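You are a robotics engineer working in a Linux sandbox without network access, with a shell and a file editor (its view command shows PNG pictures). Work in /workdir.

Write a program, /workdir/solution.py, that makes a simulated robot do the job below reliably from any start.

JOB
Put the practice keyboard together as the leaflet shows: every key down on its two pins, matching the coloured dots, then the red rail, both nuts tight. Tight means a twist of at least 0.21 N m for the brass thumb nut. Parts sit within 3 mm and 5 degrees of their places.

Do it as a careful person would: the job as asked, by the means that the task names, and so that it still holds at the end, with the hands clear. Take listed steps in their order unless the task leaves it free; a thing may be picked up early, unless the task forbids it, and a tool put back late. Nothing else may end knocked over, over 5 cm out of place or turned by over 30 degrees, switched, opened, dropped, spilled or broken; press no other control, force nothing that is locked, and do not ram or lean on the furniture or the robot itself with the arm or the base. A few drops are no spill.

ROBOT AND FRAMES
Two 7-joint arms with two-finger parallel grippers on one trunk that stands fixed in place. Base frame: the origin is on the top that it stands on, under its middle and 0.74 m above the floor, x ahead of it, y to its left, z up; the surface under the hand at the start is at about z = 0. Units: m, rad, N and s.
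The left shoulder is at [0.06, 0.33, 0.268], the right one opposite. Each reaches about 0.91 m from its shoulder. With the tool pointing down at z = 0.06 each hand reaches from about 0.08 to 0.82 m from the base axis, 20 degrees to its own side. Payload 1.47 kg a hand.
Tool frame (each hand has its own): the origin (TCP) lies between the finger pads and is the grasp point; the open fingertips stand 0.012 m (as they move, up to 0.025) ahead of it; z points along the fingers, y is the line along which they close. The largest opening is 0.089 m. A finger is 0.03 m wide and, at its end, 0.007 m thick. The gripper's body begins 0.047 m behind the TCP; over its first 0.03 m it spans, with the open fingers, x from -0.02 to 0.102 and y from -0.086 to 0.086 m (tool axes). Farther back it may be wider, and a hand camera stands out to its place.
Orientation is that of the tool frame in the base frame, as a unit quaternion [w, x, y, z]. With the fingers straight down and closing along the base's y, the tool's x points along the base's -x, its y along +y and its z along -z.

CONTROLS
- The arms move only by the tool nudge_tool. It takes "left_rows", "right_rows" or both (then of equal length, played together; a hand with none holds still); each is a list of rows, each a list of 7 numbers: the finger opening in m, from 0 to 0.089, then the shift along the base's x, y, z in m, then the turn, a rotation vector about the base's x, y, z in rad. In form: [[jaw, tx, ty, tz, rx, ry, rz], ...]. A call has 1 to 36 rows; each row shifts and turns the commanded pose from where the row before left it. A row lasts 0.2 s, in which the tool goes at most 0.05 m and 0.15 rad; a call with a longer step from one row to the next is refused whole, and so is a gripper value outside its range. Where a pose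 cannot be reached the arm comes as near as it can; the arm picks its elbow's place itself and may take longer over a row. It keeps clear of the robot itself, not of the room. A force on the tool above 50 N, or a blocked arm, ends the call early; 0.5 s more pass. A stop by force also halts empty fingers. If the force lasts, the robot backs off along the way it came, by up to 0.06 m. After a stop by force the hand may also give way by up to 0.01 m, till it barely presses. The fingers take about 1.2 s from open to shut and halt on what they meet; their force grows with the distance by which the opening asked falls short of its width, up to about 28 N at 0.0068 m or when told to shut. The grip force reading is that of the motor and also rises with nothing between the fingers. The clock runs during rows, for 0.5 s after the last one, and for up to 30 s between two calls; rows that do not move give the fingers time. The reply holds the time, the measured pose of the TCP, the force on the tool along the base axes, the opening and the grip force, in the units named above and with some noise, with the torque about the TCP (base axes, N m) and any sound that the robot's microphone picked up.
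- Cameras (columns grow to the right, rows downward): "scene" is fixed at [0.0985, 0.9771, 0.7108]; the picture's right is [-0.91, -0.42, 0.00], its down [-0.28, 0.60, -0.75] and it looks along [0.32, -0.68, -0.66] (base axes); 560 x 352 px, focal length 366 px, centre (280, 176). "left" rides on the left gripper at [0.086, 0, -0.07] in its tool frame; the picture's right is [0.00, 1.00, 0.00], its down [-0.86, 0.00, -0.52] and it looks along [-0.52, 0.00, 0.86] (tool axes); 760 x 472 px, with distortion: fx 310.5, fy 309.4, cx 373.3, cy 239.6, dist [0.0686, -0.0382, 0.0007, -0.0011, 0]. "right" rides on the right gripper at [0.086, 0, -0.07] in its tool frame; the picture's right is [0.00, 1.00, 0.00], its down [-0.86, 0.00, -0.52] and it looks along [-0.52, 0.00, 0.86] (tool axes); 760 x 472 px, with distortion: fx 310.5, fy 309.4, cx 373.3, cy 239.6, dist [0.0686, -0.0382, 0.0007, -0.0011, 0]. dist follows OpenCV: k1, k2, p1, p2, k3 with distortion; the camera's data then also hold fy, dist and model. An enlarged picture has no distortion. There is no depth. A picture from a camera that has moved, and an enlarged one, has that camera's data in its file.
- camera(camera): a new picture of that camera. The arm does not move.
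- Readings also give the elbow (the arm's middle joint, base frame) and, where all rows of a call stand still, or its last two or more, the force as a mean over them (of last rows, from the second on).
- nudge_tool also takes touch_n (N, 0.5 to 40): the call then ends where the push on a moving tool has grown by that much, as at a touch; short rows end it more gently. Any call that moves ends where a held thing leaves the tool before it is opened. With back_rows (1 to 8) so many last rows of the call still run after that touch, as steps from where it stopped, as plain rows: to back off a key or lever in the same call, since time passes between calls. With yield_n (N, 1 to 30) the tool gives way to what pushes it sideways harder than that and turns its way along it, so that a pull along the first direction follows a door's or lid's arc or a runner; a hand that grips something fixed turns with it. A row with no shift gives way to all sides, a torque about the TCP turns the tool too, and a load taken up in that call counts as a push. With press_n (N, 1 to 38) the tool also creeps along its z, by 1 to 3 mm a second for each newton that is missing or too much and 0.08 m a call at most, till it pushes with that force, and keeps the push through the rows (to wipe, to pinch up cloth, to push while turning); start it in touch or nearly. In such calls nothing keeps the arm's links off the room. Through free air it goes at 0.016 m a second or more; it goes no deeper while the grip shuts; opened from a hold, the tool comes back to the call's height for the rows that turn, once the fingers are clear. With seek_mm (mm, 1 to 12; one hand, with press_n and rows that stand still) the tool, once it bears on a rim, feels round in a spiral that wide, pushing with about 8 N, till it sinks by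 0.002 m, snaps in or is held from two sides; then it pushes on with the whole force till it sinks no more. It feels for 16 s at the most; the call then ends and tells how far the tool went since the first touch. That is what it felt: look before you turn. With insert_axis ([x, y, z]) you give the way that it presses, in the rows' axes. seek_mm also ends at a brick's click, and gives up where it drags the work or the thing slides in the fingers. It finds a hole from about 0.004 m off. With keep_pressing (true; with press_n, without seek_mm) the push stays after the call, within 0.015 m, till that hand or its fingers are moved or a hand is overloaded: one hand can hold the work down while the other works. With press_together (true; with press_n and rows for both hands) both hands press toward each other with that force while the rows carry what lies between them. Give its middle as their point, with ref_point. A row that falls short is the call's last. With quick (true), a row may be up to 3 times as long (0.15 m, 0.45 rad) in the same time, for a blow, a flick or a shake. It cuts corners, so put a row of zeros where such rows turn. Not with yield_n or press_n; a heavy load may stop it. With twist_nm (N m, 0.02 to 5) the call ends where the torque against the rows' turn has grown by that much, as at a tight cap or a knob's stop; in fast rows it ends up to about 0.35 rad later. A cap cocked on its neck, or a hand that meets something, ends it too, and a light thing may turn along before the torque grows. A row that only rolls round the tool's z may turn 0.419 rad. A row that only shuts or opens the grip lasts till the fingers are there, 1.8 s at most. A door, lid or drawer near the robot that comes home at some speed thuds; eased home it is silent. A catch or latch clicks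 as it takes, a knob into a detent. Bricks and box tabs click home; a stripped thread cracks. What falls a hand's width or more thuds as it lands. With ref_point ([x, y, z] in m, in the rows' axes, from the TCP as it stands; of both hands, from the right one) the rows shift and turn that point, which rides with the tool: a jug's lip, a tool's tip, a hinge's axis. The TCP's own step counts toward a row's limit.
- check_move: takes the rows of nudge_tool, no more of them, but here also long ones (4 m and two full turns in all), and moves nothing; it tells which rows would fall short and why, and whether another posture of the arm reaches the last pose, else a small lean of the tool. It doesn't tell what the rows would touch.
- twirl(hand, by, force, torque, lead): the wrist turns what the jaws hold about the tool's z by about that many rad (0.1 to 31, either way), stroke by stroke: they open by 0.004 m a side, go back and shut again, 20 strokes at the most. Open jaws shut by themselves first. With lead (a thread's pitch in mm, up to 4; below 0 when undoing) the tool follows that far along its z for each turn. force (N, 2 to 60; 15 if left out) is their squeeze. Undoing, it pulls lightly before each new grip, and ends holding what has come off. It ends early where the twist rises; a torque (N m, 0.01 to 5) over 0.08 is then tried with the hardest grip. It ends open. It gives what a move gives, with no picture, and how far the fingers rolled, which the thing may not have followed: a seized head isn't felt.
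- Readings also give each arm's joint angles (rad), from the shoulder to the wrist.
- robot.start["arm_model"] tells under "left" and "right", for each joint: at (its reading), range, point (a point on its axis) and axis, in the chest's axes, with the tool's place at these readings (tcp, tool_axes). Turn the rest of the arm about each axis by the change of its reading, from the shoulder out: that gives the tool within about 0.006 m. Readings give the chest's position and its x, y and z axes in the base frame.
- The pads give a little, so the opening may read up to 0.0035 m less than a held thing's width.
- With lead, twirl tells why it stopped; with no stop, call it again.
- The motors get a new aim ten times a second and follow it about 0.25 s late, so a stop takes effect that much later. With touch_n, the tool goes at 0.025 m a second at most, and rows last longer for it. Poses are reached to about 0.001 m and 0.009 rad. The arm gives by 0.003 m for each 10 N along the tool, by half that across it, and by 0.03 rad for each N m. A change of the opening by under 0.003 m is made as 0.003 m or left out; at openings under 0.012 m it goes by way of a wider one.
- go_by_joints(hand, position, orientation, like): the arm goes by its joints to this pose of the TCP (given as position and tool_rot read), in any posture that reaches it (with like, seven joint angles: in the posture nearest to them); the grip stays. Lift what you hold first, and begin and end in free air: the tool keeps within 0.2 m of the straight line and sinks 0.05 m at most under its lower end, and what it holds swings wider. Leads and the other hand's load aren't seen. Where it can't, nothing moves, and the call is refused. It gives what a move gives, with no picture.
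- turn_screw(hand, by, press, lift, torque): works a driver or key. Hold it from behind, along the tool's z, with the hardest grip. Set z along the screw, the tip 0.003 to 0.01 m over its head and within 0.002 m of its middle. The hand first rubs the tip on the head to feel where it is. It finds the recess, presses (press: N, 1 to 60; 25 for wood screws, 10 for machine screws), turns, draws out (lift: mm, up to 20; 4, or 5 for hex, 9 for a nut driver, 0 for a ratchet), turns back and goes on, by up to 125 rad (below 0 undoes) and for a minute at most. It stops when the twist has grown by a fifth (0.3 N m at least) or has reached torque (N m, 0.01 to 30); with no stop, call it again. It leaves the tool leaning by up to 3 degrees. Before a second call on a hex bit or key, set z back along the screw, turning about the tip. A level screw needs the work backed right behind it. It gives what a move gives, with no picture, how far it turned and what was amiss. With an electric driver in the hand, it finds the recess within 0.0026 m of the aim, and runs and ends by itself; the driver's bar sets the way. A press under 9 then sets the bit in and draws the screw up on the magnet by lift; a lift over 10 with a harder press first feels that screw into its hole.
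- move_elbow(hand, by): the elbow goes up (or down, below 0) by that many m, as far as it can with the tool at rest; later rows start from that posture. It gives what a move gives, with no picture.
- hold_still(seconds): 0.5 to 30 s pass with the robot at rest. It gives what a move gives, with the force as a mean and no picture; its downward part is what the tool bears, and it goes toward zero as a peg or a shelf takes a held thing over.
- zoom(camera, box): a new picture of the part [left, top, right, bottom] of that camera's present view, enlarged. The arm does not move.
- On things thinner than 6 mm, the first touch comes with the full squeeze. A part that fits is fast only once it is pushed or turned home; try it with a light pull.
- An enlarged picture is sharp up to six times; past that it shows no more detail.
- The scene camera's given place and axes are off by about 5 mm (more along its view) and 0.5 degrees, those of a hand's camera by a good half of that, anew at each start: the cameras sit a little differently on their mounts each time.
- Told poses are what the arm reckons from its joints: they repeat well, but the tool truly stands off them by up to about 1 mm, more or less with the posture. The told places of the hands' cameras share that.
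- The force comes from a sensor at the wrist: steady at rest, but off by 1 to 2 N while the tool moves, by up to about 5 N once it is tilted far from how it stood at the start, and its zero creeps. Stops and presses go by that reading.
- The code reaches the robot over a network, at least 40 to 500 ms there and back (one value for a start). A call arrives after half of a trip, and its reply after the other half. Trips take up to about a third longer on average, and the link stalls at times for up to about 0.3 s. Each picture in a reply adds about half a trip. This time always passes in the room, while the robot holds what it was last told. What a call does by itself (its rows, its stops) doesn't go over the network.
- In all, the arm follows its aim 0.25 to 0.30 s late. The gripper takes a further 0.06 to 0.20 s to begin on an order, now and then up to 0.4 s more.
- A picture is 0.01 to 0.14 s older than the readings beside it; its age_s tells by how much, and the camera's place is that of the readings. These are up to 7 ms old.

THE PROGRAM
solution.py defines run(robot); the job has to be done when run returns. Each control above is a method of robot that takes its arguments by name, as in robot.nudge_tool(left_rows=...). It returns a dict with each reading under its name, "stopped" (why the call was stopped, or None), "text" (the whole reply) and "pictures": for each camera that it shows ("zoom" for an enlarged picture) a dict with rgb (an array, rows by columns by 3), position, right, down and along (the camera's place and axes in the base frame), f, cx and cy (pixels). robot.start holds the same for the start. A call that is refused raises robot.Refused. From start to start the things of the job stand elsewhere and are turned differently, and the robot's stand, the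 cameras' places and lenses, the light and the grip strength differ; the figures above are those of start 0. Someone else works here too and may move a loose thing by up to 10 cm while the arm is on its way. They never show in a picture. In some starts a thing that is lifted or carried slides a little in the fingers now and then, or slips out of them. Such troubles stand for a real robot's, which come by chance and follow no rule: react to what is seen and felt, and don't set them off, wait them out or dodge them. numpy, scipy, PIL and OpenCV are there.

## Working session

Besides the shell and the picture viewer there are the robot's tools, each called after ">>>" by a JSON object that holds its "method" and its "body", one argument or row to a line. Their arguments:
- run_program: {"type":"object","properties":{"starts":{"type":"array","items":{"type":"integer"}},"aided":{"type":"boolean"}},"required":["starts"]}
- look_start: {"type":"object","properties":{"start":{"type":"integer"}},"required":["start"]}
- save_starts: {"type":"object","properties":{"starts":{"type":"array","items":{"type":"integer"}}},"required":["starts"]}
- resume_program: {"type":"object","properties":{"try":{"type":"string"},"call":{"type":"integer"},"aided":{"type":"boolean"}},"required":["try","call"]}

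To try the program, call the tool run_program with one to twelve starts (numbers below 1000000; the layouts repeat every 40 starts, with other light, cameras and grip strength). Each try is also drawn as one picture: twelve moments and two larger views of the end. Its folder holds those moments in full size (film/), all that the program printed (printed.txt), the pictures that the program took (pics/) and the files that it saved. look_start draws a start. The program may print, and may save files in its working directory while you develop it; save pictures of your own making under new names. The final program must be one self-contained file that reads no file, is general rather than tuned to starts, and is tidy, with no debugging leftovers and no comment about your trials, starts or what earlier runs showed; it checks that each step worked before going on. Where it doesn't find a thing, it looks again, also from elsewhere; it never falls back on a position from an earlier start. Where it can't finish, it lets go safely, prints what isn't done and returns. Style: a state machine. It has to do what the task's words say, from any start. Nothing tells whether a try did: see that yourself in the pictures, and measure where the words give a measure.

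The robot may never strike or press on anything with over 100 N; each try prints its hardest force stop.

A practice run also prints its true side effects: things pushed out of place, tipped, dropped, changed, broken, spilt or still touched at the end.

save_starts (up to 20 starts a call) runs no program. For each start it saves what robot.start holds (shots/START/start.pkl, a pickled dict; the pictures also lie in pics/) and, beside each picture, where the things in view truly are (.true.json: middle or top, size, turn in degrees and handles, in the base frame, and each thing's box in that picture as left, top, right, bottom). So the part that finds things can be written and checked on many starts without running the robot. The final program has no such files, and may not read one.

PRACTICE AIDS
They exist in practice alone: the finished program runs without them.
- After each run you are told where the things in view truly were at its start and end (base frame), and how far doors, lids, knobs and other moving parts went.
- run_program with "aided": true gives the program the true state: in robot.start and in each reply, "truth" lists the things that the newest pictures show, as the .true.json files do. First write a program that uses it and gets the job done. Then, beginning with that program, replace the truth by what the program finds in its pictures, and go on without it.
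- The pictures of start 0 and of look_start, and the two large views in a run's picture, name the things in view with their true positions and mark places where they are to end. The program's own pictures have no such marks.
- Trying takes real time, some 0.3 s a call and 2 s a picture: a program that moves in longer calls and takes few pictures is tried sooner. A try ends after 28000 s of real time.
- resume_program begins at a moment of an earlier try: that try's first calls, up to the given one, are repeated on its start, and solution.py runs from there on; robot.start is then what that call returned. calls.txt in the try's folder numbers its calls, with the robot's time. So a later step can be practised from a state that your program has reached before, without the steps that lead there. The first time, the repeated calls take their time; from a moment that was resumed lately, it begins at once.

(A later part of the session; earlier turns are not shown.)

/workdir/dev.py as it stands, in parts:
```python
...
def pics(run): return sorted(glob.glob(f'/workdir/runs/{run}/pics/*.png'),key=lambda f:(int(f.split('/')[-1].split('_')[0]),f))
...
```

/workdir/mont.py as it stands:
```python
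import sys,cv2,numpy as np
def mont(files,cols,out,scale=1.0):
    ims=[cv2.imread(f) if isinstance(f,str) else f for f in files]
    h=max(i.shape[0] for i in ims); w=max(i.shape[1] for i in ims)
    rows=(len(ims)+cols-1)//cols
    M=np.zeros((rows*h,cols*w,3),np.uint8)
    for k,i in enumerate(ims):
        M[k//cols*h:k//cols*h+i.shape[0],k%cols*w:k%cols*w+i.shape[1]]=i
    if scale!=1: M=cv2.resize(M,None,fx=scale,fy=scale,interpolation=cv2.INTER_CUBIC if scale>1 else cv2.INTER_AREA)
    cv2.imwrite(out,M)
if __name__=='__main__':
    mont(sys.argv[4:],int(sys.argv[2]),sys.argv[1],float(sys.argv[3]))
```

```bash
cd /workdir && cat t14.py; python3 - <<'E'
from t14 import *
from mont import mont
import cv2
P=pics('044_start79')
print(len(P))
for i in range(121,len(P)): print(i,P[i])
E
```

```text
from t12 import *
import os
def mounts(run):
    L=open(f'runs/{run}/log.txt').read().split('\n')
    m=[np.array(re.search(r'\[(.*?)\]',l).group(1).split(),float)*1e-3 for l in L if 'mount' in l]; return {'right':m[0],'left':m[1]} if int(run[:3])<29 else {'right':m[1],'left':m[0]}
def V(f,mount): return view(f,mount=mount[f.split('_')[-1][:-4]])
def load(run,call):
    st=int(run.split('start')[1])%40; H=pickle.load(open(f'runs/{run}/hunt{call}.pkl','rb')); P=pics(run)
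    A=S.Assembly(Fake(pickle.load(open(f'shots/{st}/start.pkl','rb'))))
    A.frame=H["frame"]; A.foreign=S.ndimage.binary_fill_holes(H["foreign"])&~A.by_robot(.13) if H["foreign"].shape==A.bare.shape else None; A.loose=[S.Sighting(k,p,astray=a) for k,p,a in H['loose']]
    for s,f in zip(A.steps,H['fit']): s.fitted=f
    return A,[V(f,H['mount']) for f in P[H['p']:H.get('q',H['p']+4)]],H
def state(run,call):
    import zlib
    st=int(run.split('start')[1])%40; H=pickle.loads(zlib.decompress(open(f'runs/{run}/state{call}.z','rb').read()))
    A=S.Assembly(Fake(pickle.load(open(f'shots/{st}/start.pkl','rb'))))
    A.frame,A.leads,A.foreign,A.viewed,A.bare,A.field=H['frame'],H['leads'],H['foreign'],H['viewed'],H['bare'],H['field']
    A.loose=[S.Sighting(*x) for x in H['loose']]
    for s,f in zip(A.steps,H['fit']): s.fitted=f
    A.step=next((s for s in A.steps if not s.fitted),A.steps[-1]); A.arm=A.arms[H['arm']=='right']
    for a in A.arms: a.mount_error=H['mount'][a.name]
    return A,H
131
121 /workdir/runs/044_start79/pics/545_left.png
122 /workdir/runs/044_start79/pics/561_right.png
123 /workdir/runs/044_start79/pics/563_right.png
124 /workdir/runs/044_start79/pics/565_right.png
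125 /workdir/runs/044_start79/pics/567_right.png
126 /workdir/runs/044_start79/pics/570_right.png
127 /workdir/runs/044_start79/pics/574_right.png
128 /workdir/runs/044_start79/pics/580_right.png
129 /workdir/runs/044_start79/pics/582_right.png
130 /workdir/runs/044_start79/pics/589_right.png
```

View /workdir/runs/044_start79/film.png

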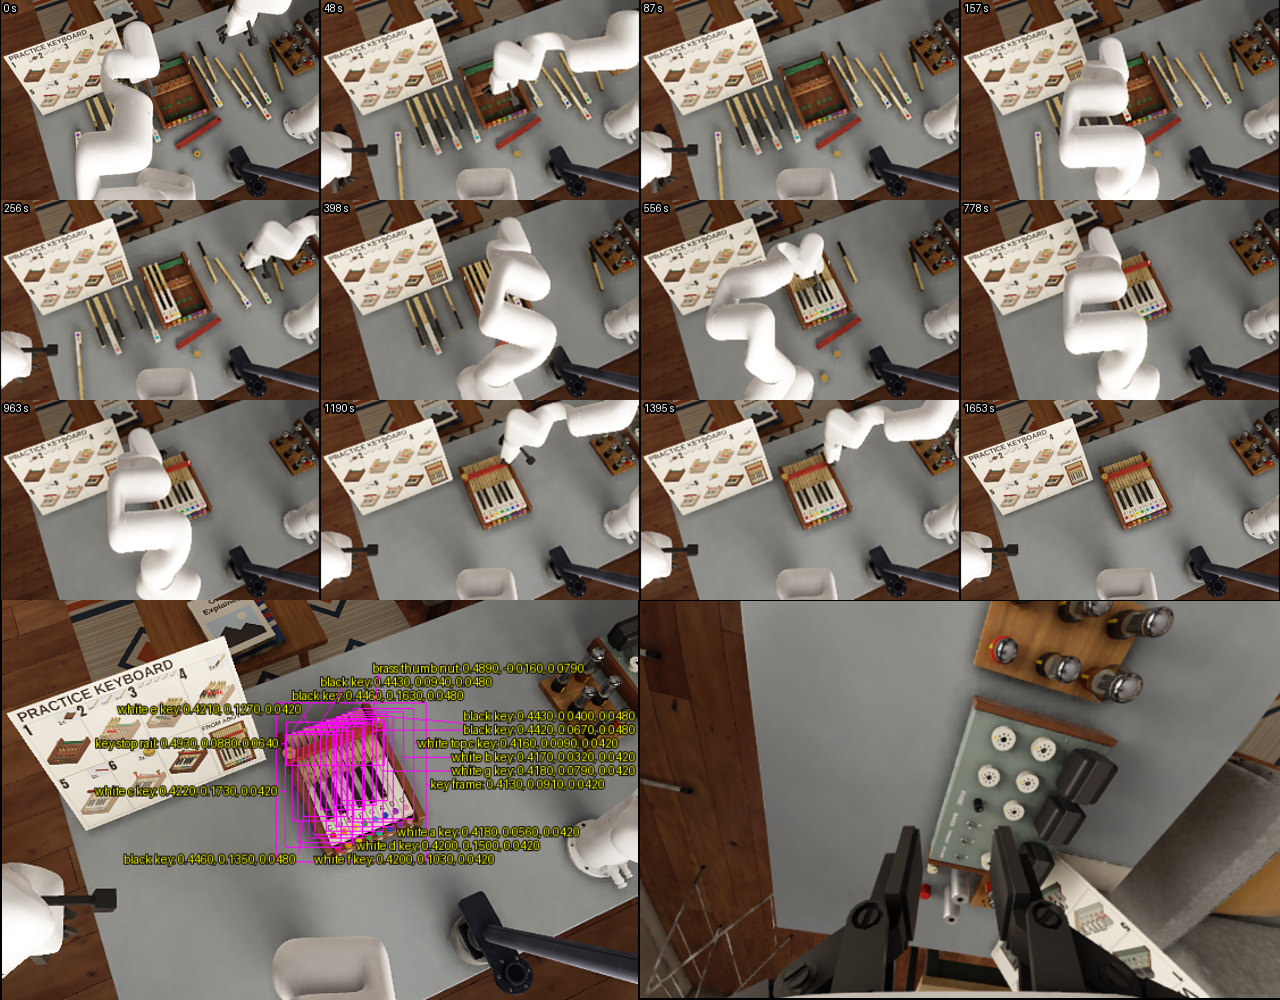

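```bash
cd /workdir && python3 - <<'E'
from t14 import *
from mont import mont
import cv2
P=pics('044_start79')
ims=[cv2.imread(P[i]) for i in (117,125,126,127,128,129,130,119)]
print([i.shape for i in ims])
mont(ims,2,'v/a.png',0.85)
E
sed -n '/def locate/,/def push/p' src/f_machine.py; sed -n '/def hunt/,/def locate/p' src/f_machine.py
```

```text
[(472, 760, 3), (472, 760, 3), (472, 760, 3), (472, 760, 3), (472, 760, 3), (472, 760, 3), (472, 760, 3), (472, 760, 3)]
    def locate(self):
        """Looks at the chosen part and its neighbours from close by, and from elsewhere if it is not there."""
        arm, expected = self.arm, self.plan.part
        arm.jaw = OPEN
        arm.unwind()
        self.loose.remove(expected)
        yaw = heading(self.plan.hand) + 0.6 * np.sin(2.0 * self.visits[State.HUNT])
        for turn, back, height in ((0, 0.06, 0.26), (0.8, 0.1, 0.45)):
            arm.follow(arm.route(arm.lookout(expected.pose[:3, 3], yaw + turn, back, height)))
            view = arm.look()
            found = self.take_stock(view, [expected.kind], expected.pose[:2, 3], 0.28)
            if self.missing()[expected.kind]:
                found += filter(None, [confirm_upright([view], expected)])
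            near = [seen for seen in found if apart(seen.pose, expected.pose) < 0.02]
            if near or not self.missing()[expected.kind]:
                break
        if not near:
            self.leads.append(expected.middle)
            return State.CHOOSE
        part = near[0]
        self.loose = [seen for seen in self.loose if seen.kind != part.kind or apart(seen.pose, part.pose) > 0.018]
        for other in self.loose:
            if apart(other.pose, part.pose) < 0.25 and not other.astray:
                seen = refit(view, other.kind, flat(other.pose), reach=7 * MM)
                if seen.share > 0.6 and seen.count > 40:
                    other.pose = seen.pose
        self.loose.append(part)
        plan = self.best_plan([part], [arm])
        if plan is None:
            self.failed.append(self.plan.hand)
            return State.CHOOSE
        return self.adopt(plan)

    def push(self):
    def hunt(self):
        """Looks round a place where a missing part may lie, any way up and on top of anything.

        A fallen part that is found off the pictures' middle, or is small, gets a second and closer look.
        """
        place = self.leads.pop()
        views = self.circle(place, 0.13, 0.35)
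        self.examine(views, place)
        for seen in self.loose:
            off = np.linalg.norm((seen.middle - place)[:2])
            if seen.astray and off < 0.3 and (off > 0.07 or seen.kind == "nut"):
                closer = self.circle(seen.middle, *((0.11, 0.24) if seen.kind == "nut" else (0.13, 0.33)))
                self.examine(views + closer, seen.middle)
                break
        return State.CHOOSE

    def locate(self):
```

View /workdir/v/a.png

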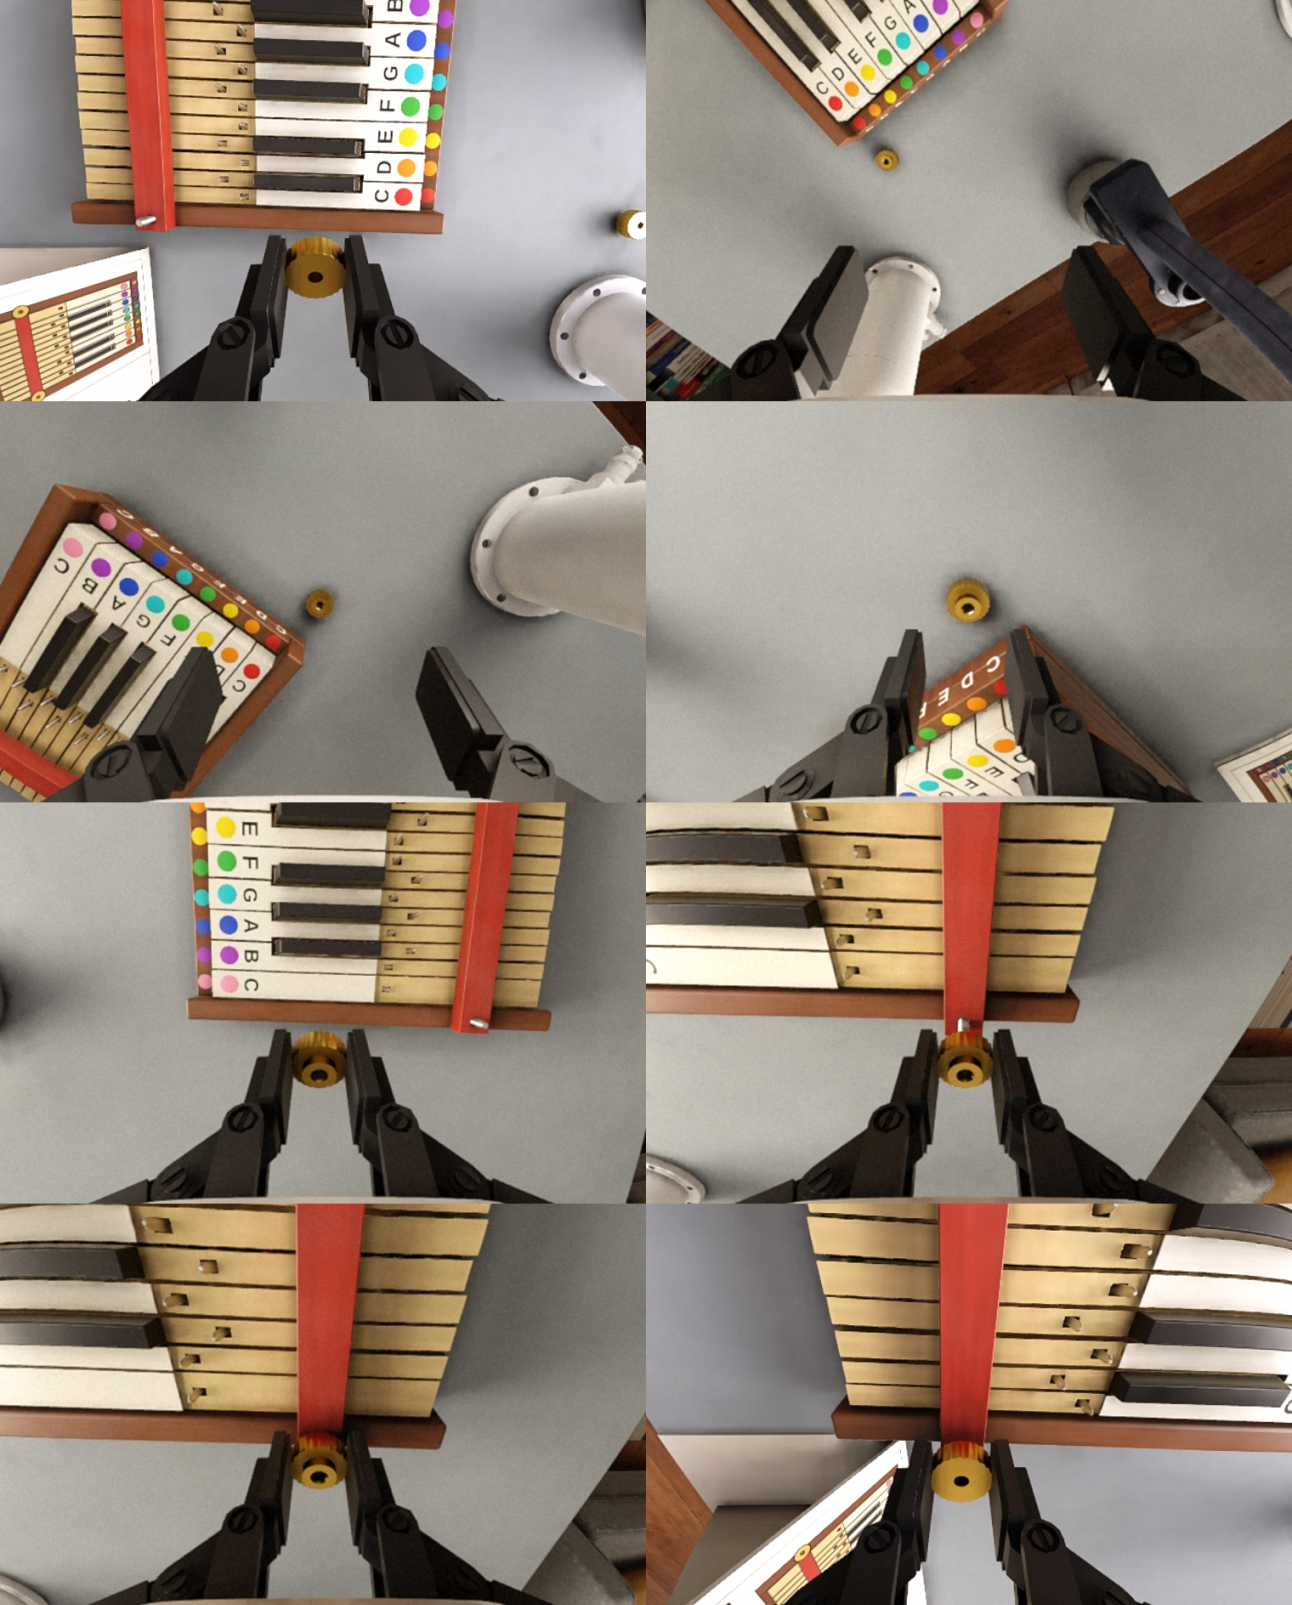

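```bash
cd /workdir && cat src/f_machine.py
```

```text
class Assembly:
    """The state machine. Each state is the method of its name and returns the next state."""

    def __init__(self, robot):
        self.robot = robot
        self.arms = [Arm(robot, "left"), Arm(robot, "right")]
        self.steps = leaflet()
        self.frame = None       # the frame's pose
        self.loose = []         # sightings of the parts that are not fitted yet
        self.leads = []         # places where a missing part may lie
        self.unfound = Counter()    # the parts that the last survey did not see
        self.viewed = np.zeros(TABLE_CELLS.shape[:2], bool)
        self.bare = np.zeros(TABLE_CELLS.shape[:2], bool)       # where the table's top has been seen
        self.field = None       # the table's cells among which the parts lay at first
        self.foreign = None     # those where other things stand, or the table has ended
        self.arm, self.step, self.plan = self.arms[0], self.steps[0], None
        self.held = None        # the part's pose in the hand, while one is held
        self.screw = None       # the hand's place on a nut that sits on its stud and is not tight yet
        self.placed = False     # whether the step's part has been let go in its seat and awaits its check
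        self.failed = []        # hand poses at which a grasp came to nothing
        self.visits = Counter()

    def run(self):
        state = State.ORIENT
        while state is not State.FINISH and self.visits[state] < MOST_VISITS * (4 if state is State.CHOOSE else 1):
            self.visits[state] += 1
            try:
                state = getattr(self, state.name.lower())()
            except (Halted, self.robot.Refused):
                state = State.RECOVER
        self.finish()

    # ------------------------------------------------------------ what is where

    def needed(self):
        return Counter(step.kind for step in self.steps if not step.fitted)

    def missing(self):
        return self.needed() - Counter(seen.kind for seen in self.loose)

    def screens(self):
        """What stands in the frame and may hide other things."""
        return [(SHAPES[step.kind], self.frame @ step.seat) for step in self.steps if step.fitted]

    def things(self, but=None):
        """The frame and all parts whose places are known, as (shape, pose)."""
        loose = [(SHAPES[seen.kind], seen.pose) for seen in self.loose if seen is not but]
        return [(SHAPES["frame"], self.frame), *self.screens(), *loose]

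    def scenery(self):
        """These things, the table and what else stands there, as rows of a point and a material."""
        other = self.foreign | self.by_robot(0.003)
        columns = (TABLE_CELLS[other][:, None] + grid(0, 0, np.arange(0, CLUTTER_HEIGHT, 0.01))).reshape(-1, 3)
        pieces = [(TABLE_CELLS[~other], MATERIAL_NAMES.index("table")), (columns, MATERIAL_NAMES.index("any"))]
        pieces += [(apply(where, shape.skin[:, :3]), shape.skin[:, 6]) for shape, where in self.things()]
        return np.vstack([np.c_[points, np.broadcast_to(material, len(points))] for points, material in pieces])

    def obstacles(self, but=None):
        """Points on top of these things."""
        return np.vstack([apply(self.frame, PIN_TIPS), *(shape.roof(where) for shape, where in self.things(but))])

    def in_frame(self, points, margin=0.0):
        return (np.abs(apply(inverse(self.frame), points)[..., :2]) - margin < (0.15, 0.113)).all(-1)

    def by_robot(self, margin):
        """The table's cells under and round the arms' bases and the trunk."""
        return (np.linalg.norm(TABLE_CELLS[..., None, :2] - self.arm.posts, axis=-1) < FEET + margin).any(-1)

    def clutter(self):
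        """The cells under whatever else stands on the table."""
        return self.foreign & self.viewed

    def map_table(self):
        """Notes the parts' field, and where no view has shown the table over a broad patch though no part lies there."""
        points = self.obstacles()
        self.field = within(TABLE_CELLS[..., :2], (0, points[:, 1].min() - 0.02), (FAR_LIMIT, points[:, 1].max() + 0.02))
        unseen = ~self.bare & (ndimage.distance_transform_edt(~on_cells(points)) * CELL > 0.02)
        unseen = ndimage.binary_closing(unseen, np.ones((5, 5)))
        broad = ndimage.binary_propagation(ndimage.binary_opening(unseen, np.ones((8, 8))), mask=unseen)
        shaded = self.by_robot(0.13) | within(TABLE_CELLS[..., :2], (0, -0.35), (0.25, 0.35))
        self.foreign = (broad | ndimage.binary_closing(broad, np.ones((13, 13)))) & ~shaded

    def take_stock(self, view, kinds, centre=None, radius=0.5):
        """Notes the parts of these kinds that a picture shows on the table, and returns them."""
        bare, shown = view.shows_table(TABLE_CELLS)
        self.viewed |= shown
        self.bare |= bare
        eye, nearer = view.camera[:3, 3], 1 - np.array([[FELT_Z], [STUD_TIP_Z]]) * MM / view.camera[2, 3]
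        found = [seen for kind in kinds for seen in detect(view, kind, centre, radius)
                 if believable(seen) and min(arm.polar(seen.pose)[0] for arm in self.arms) < 0.8
                 and not (self.screens() and self.in_frame(eye + nearer * (seen.pose[:3, 3] - eye)).any())]
        for seen in found:
            def same(other):
                near = apart(other.pose, seen.pose) < 0.018
                return other.kind == seen.kind and (near or seen.kind not in ("black", "nut"))
            if all(other.merit < seen.merit for other in self.loose if same(other)):
                self.loose = [other for other in self.loose if not same(other)] + [seen]
        return found

    def find_missing(self, views, cells, kinds):
        """The best account that a part of one of these kinds gives of what some pictures show over some cells."""
        scenery = self.scenery()
        remainders = [Remainder(view, scenery) for view in views]
        cells = cells & ~self.by_robot(0.008) & ~ndimage.binary_dilation(self.foreign, iterations=3)
        points = (TABLE_CELLS[cells][:, None] + grid(0, 0, np.arange(0.008, 0.11, 0.008))).reshape(-1, 3)
        found = [find_anyhow(remainders, kind, points[(points[:, 2] < 0.035) | self.in_frame(points, 0.1 * (kind != "nut"))])
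                 for kind in kinds]
        for seen in found:
            seen.count *= (cells & on_cells(seen.middle[None])).any()
        return max(found, key=lambda seen: seen.count * max(seen.colour, 0))

    def lose(self, part):
        self.loose = [seen for seen in self.loose if seen is not part]
        self.leads.append(part.middle)

    def holds_part(self):
        return self.arm.jaw == 0 and self.arm.opening > 0.005

    def see_held(self, view):
        """Measures the part in the fingers; tells whether it was seen there."""
        kind, pads = self.plan.part.kind, backed(self.plan.grasp.hand, -0.02)
        slides = [pads @ pose((x * MM, 0, z * MM), 0, pitch) @ inverse(pads)
                  for x, z, pitch in grid((-14, -7, 0, 7, 14), (-4, 0), (-0.15, 0, 0.15))]
        seen = search(view, kind, view.hand @ self.held, slides, RAIL_IN_HAND if kind == "rail" else IN_HAND)
        found = seen.share > 0.5 and seen.ends > 0.4
        if found:
            self.held = inverse(view.hand) @ seen.pose
        return found

    def see_frame(self, view, screens=()):
        """Measures the frame again; tells whether it was seen at or near its last place."""
        screens = [*self.screens(), *screens]
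        seen = search(view, "dots", self.frame, ROUND_ABOUT, STANDING, screens, 0.7)
        found = seen.share > 0.6 and seen.count > 60
        if found:
            self.frame = refit(view, "frame", seen.pose, STANDING, 1.5 * MM, screens).pose
        return found

    def find_frame(self):
        """Looks for the frame from higher up, in case it has been moved."""
        place = apply(self.frame, (DOTS_X * MM, 0.12 * np.cos(2.0 * sum(self.visits.values())), 0))
        self.arm.travel(self.arm.lookout(place, heading(self.arm.aim), 0.06, 0.45), self.load())
        for seen in detect(self.arm.look(), "dots", self.frame[:2, 3], 0.3)[:1]:
            if believable(seen):
                self.frame = flat(seen.pose)

    def load(self):
        return () if self.held is None else apply(self.held, SHAPES[self.plan.part.kind].corners)

    # ------------------------------------------------------------ planning

    def ways(self, part, arm):
        """Grasps of a part, each with the seat that it serves, if any, and what speaks against it."""
        kind, seat = part.kind, self.step.seat
        places = () if part.astray else fitting_places(kind)
        for along in places:
            against = abs(along - places[0])
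            if kind == "nut":
                for yaw in np.arange(16) * np.pi / 8:
                    yield side_grasp(kind, 0, 0, yaw), seat @ pose(yaw=arm.side * np.pi / 2 - heading(self.frame) - yaw), 0
            elif kind == "rail":
                for turn in (0, np.pi):
                    yield side_grasp(kind, along), seat @ pose(yaw=turn), against
                    yield side_grasp(kind, -along, 0, np.pi), seat @ pose(yaw=turn), against
            else:
                yield side_grasp(kind, along), seat, against
        if kind == "nut":
            yield from ((grasp, None, 1 + against) for grasp, against in turning_grasps(part.pose))
            return
        for quarter in (0, 1, -1, 2):
            if (part.pose @ pose(roll=quarter * np.pi / 2))[2, 2] < 0.55:
                continue
            for along, yaw, pitch in itertools.product(moving_places(kind), (0, np.pi), (0, 0.25, -0.25, 0.5, -0.5)):
                against = 1 + 3 * abs(along) + abs(pitch) + 0.5 * abs(quarter)
                yield side_grasp(kind, along, quarter, yaw, pitch), None, against
        if part.middle[2] < 0.03 and not self.in_frame(part.middle):
            others = np.vstack([self.obstacles(part), TABLE_CELLS[self.foreign | self.by_robot(0.04)]])
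            yield from ((push, None, 3 + against) for push, against in pushes(part, others))

    def plans(self, part, arm):
        """The ways to take a part that are in an arm's reach, with their costs."""
        points = np.vstack([self.obstacles(part), TABLE_CELLS[::2, ::2].reshape(-1, 3) - (0, 0, 0.003)])
        points, clutter = (points[np.linalg.norm(points[:, :2] - part.middle[:2], axis=1) < 0.26]
                           for points in (points, TABLE_CELLS[self.clutter()] + (0, 0, CLUTTER_HEIGHT)))
        margins = (0.009, 0.006, 0.003) if part.astray else (0.006, 0.002) if part.kind == "nut" else (0.0035, 0.002)
        if part.kind == "nut" and (self.by_robot(0.03) & on_cells(part.middle[None])).any():
            margins = (0.03,)       # wide open, the fingers pass on either side of the post
        stances = [(margin, 0, 100 * (margins[0] - margin)) for margin in margins]
        stances += [(0.003, roll, stances[-1][2] + 2 * abs(roll)) for roll in (0.1, -0.1, 0.2, -0.2) if part.kind != "nut"]
        for grasp, seat, cost in self.ways(part, arm):
            hand = part.pose @ grasp.hand
            reach = onward = np.linalg.norm(apply(hand, WRIST)[:2] - arm.shoulder)
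            if seat is None:
                cost += 0.5 * arm.strain(hand)
            else:
                pick, place = arm.polar(hand), arm.polar(self.frame @ seat @ grasp.hand)
                onward = place[0]
                cost += 0.02 * abs(pick[2] - place[2]) + 0.02 * abs(place[2] - np.pi)
                if arm.too_far(self.frame @ seat @ grasp.hand):
                    continue
            if reach < NEAREST or hand[2, 2] < 0.6 or arm.too_far(hand) or arm.too_far(backed(hand, HOVER)):
                continue
            cost += max(reach, onward) + 2 * max(0.26 - reach, 0) + 2 * (1 - hand[2, 2])
            cost += 100 * max(arm.intrusion(hand), arm.intrusion(approach(hand)))
            for margin, roll, against in stances if grasp.width else [(0, 0, 0)]:
                plan = Plan(cost + against, part, arm, grasp, grasp.width + 2 * margin, seat, roll)
                way = [plan.hand] if grasp.width else line(hand, pose(grasp.stroke) @ hand, 0.02) + [hand]
                room = min(gripper_clearance(there, plan.opening, points) for there in way)
                plan.cost += 20 * max(0.006 - room, 0) + 1000 * min(max(0.0015 - room, 0), 0.006)
                plan.cost += 150 * min(max(-gripper_clearance(plan.hand, plan.opening, clutter), 0), 0.02)
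                plan.cost += 2 * sum(alike(other, plan.hand) for other in self.failed)
                yield plan
                if room > 0.003:
                    break

    def best_plan(self, parts, arms):
        """The cheapest plan that an arm can carry out; that arm is given the room for it."""
        plans = [plan for part in parts for arm in arms for plan in self.plans(part, arm)]
        tried = []
        for plan in sorted(plans, key=lambda plan: plan.cost):
            if len(tried) == MOST_PLANS:
                break
            if any(other.arm is plan.arm and alike(other.hand, plan.hand) for other in tried):
                continue
            tried.append(plan)
            self.use(plan.arm)
            plan.arm.jaw = plan.opening
            from_posts = np.linalg.norm(plan.arm.posts - plan.hand[:2, 3], axis=1).min()
            easy = from_posts > 0.27 and plan.arm.polar(plan.hand)[0] < 0.6 and plan.hand[2, 2] > 0.99
            if easy or plan.arm.can_reach(plan.hand, 0.13 * (plan.part.kind != "nut")):
                return plan
        return None

    def free_spot(self, hand):
        """A pose on the table for the held part, with room round it and in easy reach of the hand that holds it so."""
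        free = self.field & self.bare & ~on_cells(self.obstacles()) & ~self.by_robot(0.04)
        room = ndimage.distance_transform_edt(np.pad(free, 1))[1:-1, 1:-1] * CELL
        room = np.minimum(room, ndimage.distance_transform_edt(~self.clutter()) * CELL / 3)
        fitter = min(self.arms, key=lambda other: other.polar(self.frame @ self.step.seat)[0])
        places, spots = TABLE_CELLS[::2, ::2].reshape(-1, 3), []
        gripper = apply(hand, MM * np.array(grid((-112, -70), (-25, 25), 63) + grid((-15, 15), (-30, 30), -25)))
        outline = np.vstack([SHAPES[self.plan.part.kind].corners, gripper[gripper[:, 2] < 0.09]])
        for yaw in heading(self.frame) + np.arange(12) * np.pi / 6:
            turned = pose(yaw=yaw)
            under = (places[:, None] + apply(turned, outline) - TABLE_CELLS[0, 0]) / CELL
            least = ndimage.map_coordinates(room, [under[..., 0], under[..., 1]], order=0).min(1)
            cost = 30 * np.maximum(0.03 - least, 0) + 0.03 * abs(wrap(yaw - heading(self.frame)))
            cost += 0.3 * np.linalg.norm(places[:, :2] - self.frame[:2, 3], axis=1) + self.arm.strain(turned @ hand, places)
            for user, wrist in ((self.arm, apply(turned @ hand, WRIST)), (fitter, np.zeros(3))):
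                reach = np.linalg.norm((places + wrist)[:, :2] - user.shoulder, axis=1)
< truncated lines 251-402 >
...best_plan(parts, self.arms)
            if plan is not None:
                first = self.adopt(plan)
                return first if plan.part.astray else State.LOCATE
        return State.SURVEY

    def hunt(self):
        """Looks round a place where a missing part may lie, any way up and on top of anything.

        A fallen part that is found off the pictures' middle, or is small, gets a second and closer look.
        """
        place = self.leads.pop()
        views = self.circle(place, 0.13, 0.35)
        self.examine(views, place)
        for seen in self.loose:
            off = np.linalg.norm((seen.middle - place)[:2])
            if seen.astray and off < 0.3 and (off > 0.07 or seen.kind == "nut"):
                closer = self.circle(seen.middle, *((0.11, 0.24) if seen.kind == "nut" else (0.13, 0.33)))
                self.examine(views + closer, seen.middle)
                break
        return State.CHOOSE

    def locate(self):
        """Looks at the chosen part and its neighbours from close by, and from elsewhere if it is not there."""
        arm, expected = self.arm, self.plan.part
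        arm.jaw = OPEN
        arm.unwind()
        self.loose.remove(expected)
        yaw = heading(self.plan.hand) + 0.6 * np.sin(2.0 * self.visits[State.HUNT])
        for turn, back, height in ((0, 0.06, 0.26), (0.8, 0.1, 0.45)):
            arm.follow(arm.route(arm.lookout(expected.pose[:3, 3], yaw + turn, back, height)))
            view = arm.look()
            found = self.take_stock(view, [expected.kind], expected.pose[:2, 3], 0.28)
            if self.missing()[expected.kind]:
                found += filter(None, [confirm_upright([view], expected)])
            near = [seen for seen in found if apart(seen.pose, expected.pose) < 0.02]
            if near or not self.missing()[expected.kind]:
                break
        if not near:
            self.leads.append(expected.middle)
            return State.CHOOSE
        part = near[0]
        self.loose = [seen for seen in self.loose if seen.kind != part.kind or apart(seen.pose, part.pose) > 0.018]
        for other in self.loose:
            if apart(other.pose, part.pose) < 0.25 and not other.astray:
                seen = refit(view, other.kind, flat(other.pose), reach=7 * MM)
                if seen.share > 0.6 and seen.count > 40:
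                    other.pose = seen.pose
        self.loose.append(part)
        plan = self.best_plan([part], [arm])
        if plan is None:
            self.failed.append(self.plan.hand)
            return State.CHOOSE
        return self.adopt(plan)

    def push(self):
        """Pushes a part that the fingers cannot get round out into the open, where it is looked for afresh."""
        arm, plan = self.arm, self.plan
        arm.unwind()
        self.failed.append(plan.hand)
        if self.close_on_part():
            arm.feel(pose(plan.grasp.stroke) @ arm.aim)
            plan.part.pose = pose(plan.grasp.stroke) @ plan.part.pose
        self.lose(plan.part)
        arm.withdraw()
        return State.CHOOSE

    def grasp(self):
        """Grips the part. One that is missed more than once is looked for afresh."""
        arm, plan = self.arm, self.plan
        arm.unwind()
        self.failed.append(plan.hand)
        holding = self.close_on_part() and arm.opening > 0.008
        as_planned = abs(arm.opening - plan.grasp.width) < 0.004
        if not holding or not (as_planned or plan.part.astray):
            arm.grip(max(arm.opening + 0.004 * (arm.jaw == 0), plan.opening))
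            arm.withdraw()
            if plan.part.astray or len(self.failed) > 1:
                self.lose(plan.part)
            return State.CHOOSE
        self.failed.pop()
        self.loose.remove(plan.part)
        self.held = inverse(plan.grasp.hand)
        if plan.seat is not None:
            return State.CARRY
        return State.HANDOVER if plan.grasp.quarter and as_planned else State.SHIFT

    def close_on_part(self):
        """Goes down to the part, checks its place once more if it is to be fitted, and shuts the fingers."""
        arm, plan = self.arm, self.plan
        arm.jaw = plan.opening
        arm.travel(approach(plan.hand))
        if arm.feel(backed(plan.hand, HOVER)) > NEAR_ENOUGH:
            return False
        if plan.seat is not None:
            seen = refit(arm.look(), plan.part.kind, flat(plan.part.pose), reach=3 * MM)
            if seen.share < 0.5 or seen.colour < 0.2 or seen.ends < 0.4 or apart(seen.pose, plan.part.pose) > 0.004:
                return False
            plan.part.pose = flat(seen.pose)
        if arm.feel(plan.hand) > NEAR_ENOUGH:
            return False
        arm.grip(0)
        return True

    def handover(self):
        """Rights a toppled part by a quarter turn: it is held out aslant, and the other hand takes it by its next face."""
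        giver, plan, given = self.arm, self.plan, self.plan.grasp
        taker = next(arm for arm in self.arms if arm is not giver)
        way = -np.copysign(1, given.along)
        quarter = given.quarter - np.sign(given.quarter)
        taken = side_grasp(plan.part.kind, given.along + 0.11 * way, quarter, np.pi * (way > 0))
        between = pose(roll=-(given.quarter + taken.quarter) * np.pi / 4) @ pose((-(given.along + taken.along) / 2, 0, 0))
        where = max((pose(MEETING, yaw) @ between for yaw in (0, np.pi)),
                    key=lambda option: (option @ given.hand)[1, 2] * giver.side)
        self.lift()
        giver.travel(where @ given.hand, self.load())
        taker.jaw = taken.width + 0.035
        taker.travel(backed(where @ taken.hand, 0.09))
        if taker.feel(where @ taken.hand) < NEAR_ENOUGH:
            taker.grip(0)
        passed = taker.jaw == 0 and abs(taker.opening - taken.width) < 0.005
        if passed:
            self.arm, self.held, plan.arm, plan.grasp = taker, inverse(taken.hand), taker, taken
        free = giver if passed else taker
        free.grip(free.opening + 0.025)
        free.withdraw(0.09)
        self.use(self.arm)
        return State.HANDOVER if passed and taken.quarter else State.SHIFT

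    def shift(self):
        """Sets the part down at a free spot. Unless it is then sure to stand upright, it is looked for afresh."""
        arm, kind, grasp = self.arm, self.plan.part.kind, self.plan.grasp
        lying = raised(grasp.lying, -apply(grasp.lying, SHAPES[kind].skin[:, :3])[:, 2].min())
        self.lift()
        spot = self.free_spot(lying @ grasp.hand)
        self.failed.append(spot @ lying @ grasp.hand)
        arm.travel(raised(spot @ lying @ grasp.hand, 0.12), self.load())
        self.failed.pop()
        if not self.holds_part():
            return State.RECOVER
        sure = lying[2, 2] > 0.99 and abs(arm.opening - grasp.width) < 0.004
        sure = sure and not (kind == "nut" and self.plan.part.astray) and self.see_held(arm.look())
        arm.feel(raised(spot @ lying, -0.001) @ inverse(self.held))
        self.let_go()
        self.loose.append(Sighting(kind, spot))
        if not sure:
            self.lose(self.loose[-1])
        arm.withdraw()
        return State.CHOOSE

    def carry(self):
        """Brings the part over the frame and measures both in one picture."""
        arm, kind, again = self.arm, self.step.kind, self.visits[State.CARRY] - 1
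        hand = self.plan.seat @ self.plan.grasp.hand
        over = self.frame @ camera_over((-0.04, 0.6 * hand[1, 3] + 0.03 * np.sin(2.0 * again), 0.27), heading(hand), 0.4)
        self.lift()
        arm.travel(over, self.load())
        if arm.wound_up(2.1):
            arm.unwind(self.load())
            arm.travel(over, self.load())
        view = arm.look()
        if not self.holds_part() or not self.see_held(view):
            return State.RECOVER
        if not self.see_frame(view, [(SHAPES[kind], view.hand @ self.held)]) and again % 3 < 2:
            self.find_frame()
            return State.CARRY
        return State.LOWER

    def lower(self):
        """Lowers the part on its pins or studs, feeling round over their tips where the fit is close."""
        arm, kind, again = self.arm, self.step.kind, self.visits[State.LOWER] - 1
        goal = self.release_pose()
        tips = (STUD_TIP_Z if kind in ("rail", "nut") else PIN_TIP_Z) * MM - goal[2, 3]
        snags, radius, lean, ends = [(tips - 0.004, tips + 0.002)], again % 5 * 0.45 * MM, 0, [(0, 0, 0)]
        if kind == "rail":
            snags, radius = [(tips - 0.007, tips + 0.005)], 0.7 * MM + radius / 2
            lean, ends = -0.03 * np.sign(self.plan.grasp.along), grid((-STUD_Y * MM, STUD_Y * MM), 0, 0)
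        elif kind == "nut":
            radius = 0
        else:
            snags, ends = snags + [(0, 0.007)], grid((-0.105, 0), 0, 0)
        top = snags[0][1]
        arm.move(self.frame @ raised(goal, top + 0.004) @ pose(pitch=lean) @ inverse(self.held))
        if not self.see_held(arm.look()):
            return State.RECOVER
        goal = self.release_pose()
        way = [self.frame @ part @ inverse(self.held) for part in descent(goal, top, snags, radius, lean)]
        if kind != "nut":
            arm.follow(way, touch_n=TOUCH + 2 * (radius > 0))
        else:
            arm.feel(way[-1], 0.001, 9)
            arm.stir(way[-1])
        view = arm.look()
        if not self.holds_part():
            return State.RECOVER
        seen = self.see_held(view)
        self.short = short = (apply(inverse(self.frame) @ view.hand @ self.held, ends) - apply(goal, ends))[:, 2].max()
        if not seen or short > (0.005 if kind == "rail" else 0.003 if kind != "nut" else 0.004):
            arm.move(raised(arm.aim, top + 0.01), 0.01)
            return State.SHIFT if again % 5 == 4 else State.CARRY
        if kind == "nut":
            self.screw = pose((arm.hand @ self.held)[:3, 3] + (0, 0, self.plan.grasp.hand[2, 3]))
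            return State.TIGHTEN
        return State.RELEASE

    def tighten(self):
        """Screws the nut down stroke by stroke, till two strokes in a row end at the twist asked for."""
        arm, lowest = self.arm, self.step.seat[2, 3] + self.plan.grasp.hand[2, 3]
        bearing = arm.polar(self.screw)[1] + 0.15 * arm.side
        yaws = np.linspace(*sorted((bearing, 1.75 * arm.side), reverse=True), 20)
        if self.held is None:
            arm.jaw = self.plan.opening
            arm.travel(raised(self.screw @ pose(yaw=yaws[0]), 0.04))
            arm.feel(self.screw @ pose(yaw=yaws[0]))
        stops = 0
        for stroke in range(MOST_STROKES):
            push = arm.reading("force") * (1, 1, 0)
            if np.linalg.norm(push) > FIRM:
                self.screw = pose(GIVE * push) @ self.screw     # the hand turns beside the stud
            self.let_go()
            arm.move(self.screw @ pose(yaw=yaws[0]))
            arm.grip(0)
            if abs(arm.opening - self.plan.grasp.width) > 0.004:
                self.leads.append(self.screw[:3, 3])
                self.screw = None
                return State.RECOVER
            sunk = np.minimum(PITCH * (yaws[0] - yaws) / (2 * np.pi), max(self.screw[2, 3] - lowest, 0))
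            way = [self.screw @ pose((0, 0, -z), yaw) for yaw, z in zip(yaws[1:], sunk[1:])]
            arm.follow(way, twist_nm=TIGHT if stroke < 0.75 * MOST_STROKES else JUST_TIGHT)
            self.screw = raised(self.screw, -np.interp(-heading(arm.hand), -yaws, sunk))
            stops = stops + 1 if "torque" in (arm.reply["stopped"] or "") else 0
            if stops == 2:
                return State.RELEASE
        self.let_go()
        return State.FINISH

    def release(self):
        self.placed = True
        self.let_go()
        self.arm.withdraw()
        return State.INSPECT

    def inspect(self):
        """Looks whether the part lies in its seat. If three views do not show it there, it is fitted anew."""
        arm, step, again = self.arm, self.step, (self.visits[State.INSPECT] - 1) % 3
        y = step.seat[1, 3]
        aside = 0.4 * y if step.kind in ("rail", "nut") else y - np.copysign(0.11, y)
        yaw = heading(self.plan.seat @ self.plan.grasp.hand) + (0, 0.4, -0.4)[again]
        arm.rise_to(0.14)
        arm.travel(self.frame @ camera_over((-0.045, aside, 0.27 + 0.02 * again), yaw, 0.4))
        view = arm.look()
        framed = self.see_frame(view, [(SHAPES[step.kind], self.frame @ step.seat)])
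        seat = self.frame @ step.seat
        seen = refit(view, step.kind, seat, SEATED, screens=self.screens())
        points = SHAPES[step.kind].corners
        self.off = off = apply(inverse(seat) @ seen.pose, points) - points
        down = off[:, 2].max() < (0.002 if step.kind == "nut" else 0.0045)
        step.fitted = seen.share > 0.6 and seen.colour > 0.12 and down and np.abs(off[:, :2]).max() < 0.003
        if not step.fitted and not framed:
            self.find_frame()
        if not step.fitted and (again < 2 or not framed):
            return State.INSPECT
        self.placed = False
        if step.fitted:
            self.screw = None
            return State.CHOOSE
        self.leads.append(seat[:3, 3])
        return State.CHOOSE if self.screw is None else State.TIGHTEN

    def recover(self):
        """After a move that was stopped or a part that is not where it was: backs off and takes stock."""
        arm = self.arm
        arm.grip(arm.jaw)
        if self.held is not None and not self.holds_part():
            self.leads.append(apply(arm.hand @ self.held, SHAPES[self.plan.part.kind].middle))
            self.held = None
        if self.held is None:
            arm.grip(min(max(arm.opening + 0.004, 0.015), OPEN))
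        with suppress(Halted):
            arm.rise_to(np.clip(arm.aim[2, 3] + 0.03, CARRY_HEIGHT, HIGH), 0.02)
        self.use(arm)
        arm.unwind(self.load())
        if self.held is not None:
            return State.SHIFT if self.plan.seat is None or self.visits[State.RECOVER] % 2 == 0 else State.CARRY
        if self.placed:
            return State.INSPECT
        if self.screw is not None:
            return State.TIGHTEN
        if not all(arm.calibrated for arm in self.arms):
            return State.ORIENT
        return State.SURVEY if self.field is None else State.CHOOSE

    def finish(self):
        """Puts down what is still held, takes the hands away and tells what is not done."""
        for _ in range(4):
            try:
                if self.held is not None and self.holds_part():
                    self.shift()
                for arm in self.arms:
                    self.park(arm)
                break
            except (Halted, self.robot.Refused):
                with suppress(Halted, self.robot.Refused):
                    self.recover()
        else:
            print("A hand could not be moved clear.")
        for step in self.steps:
            if not step.fitted:
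                print(f"Not done: {step.name}")


def run(robot):
    Assembly(robot).run()
```

```bash
cd /workdir && sed -n 249,403p src/f_machine.py
```

```text
            for user, wrist in ((self.arm, apply(turned @ hand, WRIST)), (fitter, np.zeros(3))):
                reach = np.linalg.norm((places + wrist)[:, :2] - user.shoulder, axis=1)
                from_posts = np.linalg.norm((places + wrist)[:, None, :2] - user.posts, axis=-1).min(1)
                cost += 20 * np.maximum(np.abs(reach - 0.44) - 0.19, 0) + 20 * np.maximum(0.21 - from_posts, 0)
            spots.append((cost.min(), pose(places[cost.argmin()], yaw)))
        spots = [spot for _, spot in sorted(spots, key=lambda entry: entry[0])]
        untried = [spot for spot in spots if not any(alike(other, spot @ hand) for other in self.failed)]
        return next((spot for spot in untried[:6] if self.arm.can_reach(spot @ hand)), (untried + spots)[0])

    def release_pose(self):
        """The held part's pose in the frame as it is let go."""
        if self.step.kind == "nut":
            return raised(self.plan.seat, 0.004)
        return self.plan.seat if self.step.kind == "rail" else key_release(self.step, self.held)

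    # ------------------------------------------------------------ small actions

    def park(self, arm):
        parked = pose((0.25, 0.62 * arm.side, HIGH), 1.3 * arm.side)
        if np.linalg.norm(arm.aim[:3, 3] - parked[:3, 3]) > 0.02:
            arm.rise_to(HIGH - 0.1)
            arm.unwind()
            arm.rise_to(HIGH)
            arm.travel(parked)
            arm.take_posture(parked, PARKED_JOINTS)

    def use(self, arm):
        """Makes room for one arm by parking the other at its own side."""
        for self.arm in self.arms:
            if self.arm is not arm:
                self.park(self.arm)
        self.arm = arm

    def let_go(self):
        self.held = None
        self.arm.grip(self.arm.opening + 0.006)

    def adopt(self, plan):
        """Returns the state that begins to carry out a plan."""
        self.plan = plan
        return State.GRASP if plan.grasp.width else State.PUSH

    def lift(self):
        """Takes the held part up till all of it is clear of the things on the table; a nut goes the way the hand came."""
        if self.plan.part.kind == "nut" and self.arm.aim[2, 3] < CARRY_HEIGHT - 0.04:
            self.arm.move(self.arm.drawn_in(approach(self.arm.aim)))
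        lowest = apply(self.arm.aim, self.load())[:, 2].min()
        self.arm.rise_to(max(CARRY_HEIGHT, self.arm.aim[2, 3] + 0.11 - lowest))

    def panorama(self):
        """Yields pictures of the whole table, each time from slightly different places."""
        aside = 0.03 * np.sin(2.0 * (self.visits[State.ORIENT] + self.visits[State.SURVEY] - 1))
        for arm in self.arms:
            arm.jaw = OPEN
            arm.rise_to(HIGH)
        for arm in sorted(self.arms, key=lambda arm: arm is not self.arm):
            self.use(arm)
            arm.unwind()
            for x, y, yaw in LOOKOUTS:
                arm.follow(arm.route(camera_over((x + abs(aside), (y + aside) * arm.side, 0.46), yaw * arm.side, 0.3)))
                yield arm.look()

    def circle(self, place, back, height):
        """Pictures of a place from four sides."""
        self.use(min(self.arms, key=lambda arm: abs(np.linalg.norm(place[:2] - arm.shoulder) - 0.42)))
        arm, views = self.arm, []
        arm.jaw = OPEN
        arm.unwind()
        turns = 0.7 + 0.25 * np.sin(2.0 * self.visits[State.HUNT]) + np.arange(4) * 1.45
        for turn in turns[::-1] if arm.polar(arm.aim)[2] > np.pi else turns:
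            arm.follow(arm.route(arm.lookout(place, arm.polar(pose(place))[1] + turn * arm.side, back, height)))
            views.append(arm.look())
        return views

    def examine(self, views, place):
        """Settles what lies round a place, from several pictures of it."""
        near = [seen for seen in self.loose if np.linalg.norm((seen.middle - place)[:2]) < 0.2]
        self.loose = [seen for seen in self.loose if seen not in near]
        self.loose += filter(None, (confirm_upright(views, seen) for seen in near))
        cells = np.linalg.norm((TABLE_CELLS - place)[..., :2], axis=-1) < 0.22
        while self.missing():
            seen = self.find_missing(views, cells, self.missing())
            if seen.colour < BORNE_OUT * (1 + (seen.kind == "nut")) or seen.count < 0.07 * len(SHAPES[seen.kind].skin):
                break
            self.loose.append(confirm_upright(views, seen) or seen)

    # ------------------------------------------------------------ states

    def orient(self):
        """Looks for the frame, by its row of coloured dots."""
        for view in self.panorama():
            for seen in filter(believable, detect(view, "dots")):
                self.frame = flat(seen.pose)
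                return State.CALIBRATE
        return State.ORIENT

    def calibrate(self):
        """Finds how each camera sits on its hand, from the frame seen under several turns."""
        for arm in self.arms:
            if arm.calibrated:
                continue
            self.use(arm)
            arm.unwind()
            views, frames = [], {}
            for x, y, z, yaw, tilt in STUDY:
                arm.follow(arm.route(pose(self.frame[:3, 3]) @ camera_over((x, y * arm.side, z), yaw * arm.side, tilt)))
                views.append(view := arm.look())
                dots = detect(view, "dots", self.frame[:2, 3], 0.2)
                guess = next((seen.pose for seen in dots if seen.colour > 0.6), self.frame)
                seen = search(view, "frame", flat(guess), ROUND_ABOUT, UNCALIBRATED, enough=0.72)
                if seen.share > 0.6:
                    self.frame = frames[view] = refit(view, "frame", seen.pose, UNCALIBRATED).pose
            if len(frames) < 3:
                return State.ORIENT
            mount_error, frame, share = find_mount_error(views, frames)
            if share < 0.6:
                return State.ORIENT
            arm.mount_error, arm.calibrated, self.frame = mount_error, True, frame
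        return State.SURVEY

    def survey(self):
        """Looks over the whole table for the loose parts."""
        self.loose, views = [], []
        for view in self.panorama():
            views.append(view)
            self.take_stock(view, self.needed())
        found, self.loose = sorted(self.loose, key=lambda seen: -seen.share * seen.colour), []
        for seen in found:
            if self.missing()[seen.kind]:
                self.loose.append(seen)
        if self.field is None:
            self.map_table()
        self.unfound = self.missing()
        traces = [self.find_missing(views, self.viewed, [kind]) for kind in self.unfound]
        self.leads = [trace.middle for trace in traces if trace.count > 0]
        return State.CHOOSE

    def choose(self):
        """Takes the leaflet's next step, and settles the part and the arm for it. Fallen parts are seen to first."""
        step = next((step for step in self.steps if not step.fitted), None)
        if step is None:
            return State.FINISH
        if step is not self.step:
            self.step, self.visits, self.failed = step, Counter(), []
        self.arm.rise_to(CARRY_HEIGHT)
        self.unfound &= self.missing()
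        if self.missing() and self.leads:
            return State.HUNT
        self.leads = []
        if self.missing() - self.unfound:
            return State.SURVEY
        astray = sorted((seen for seen in self.loose if seen.astray), key=lambda seen: -seen.middle[2])
        for parts in [*([seen] for seen in astray), [seen for seen in self.loose if seen.kind == step.kind]]:
            plan = self.best_plan(parts, self.arms)
            if plan is not None:
```

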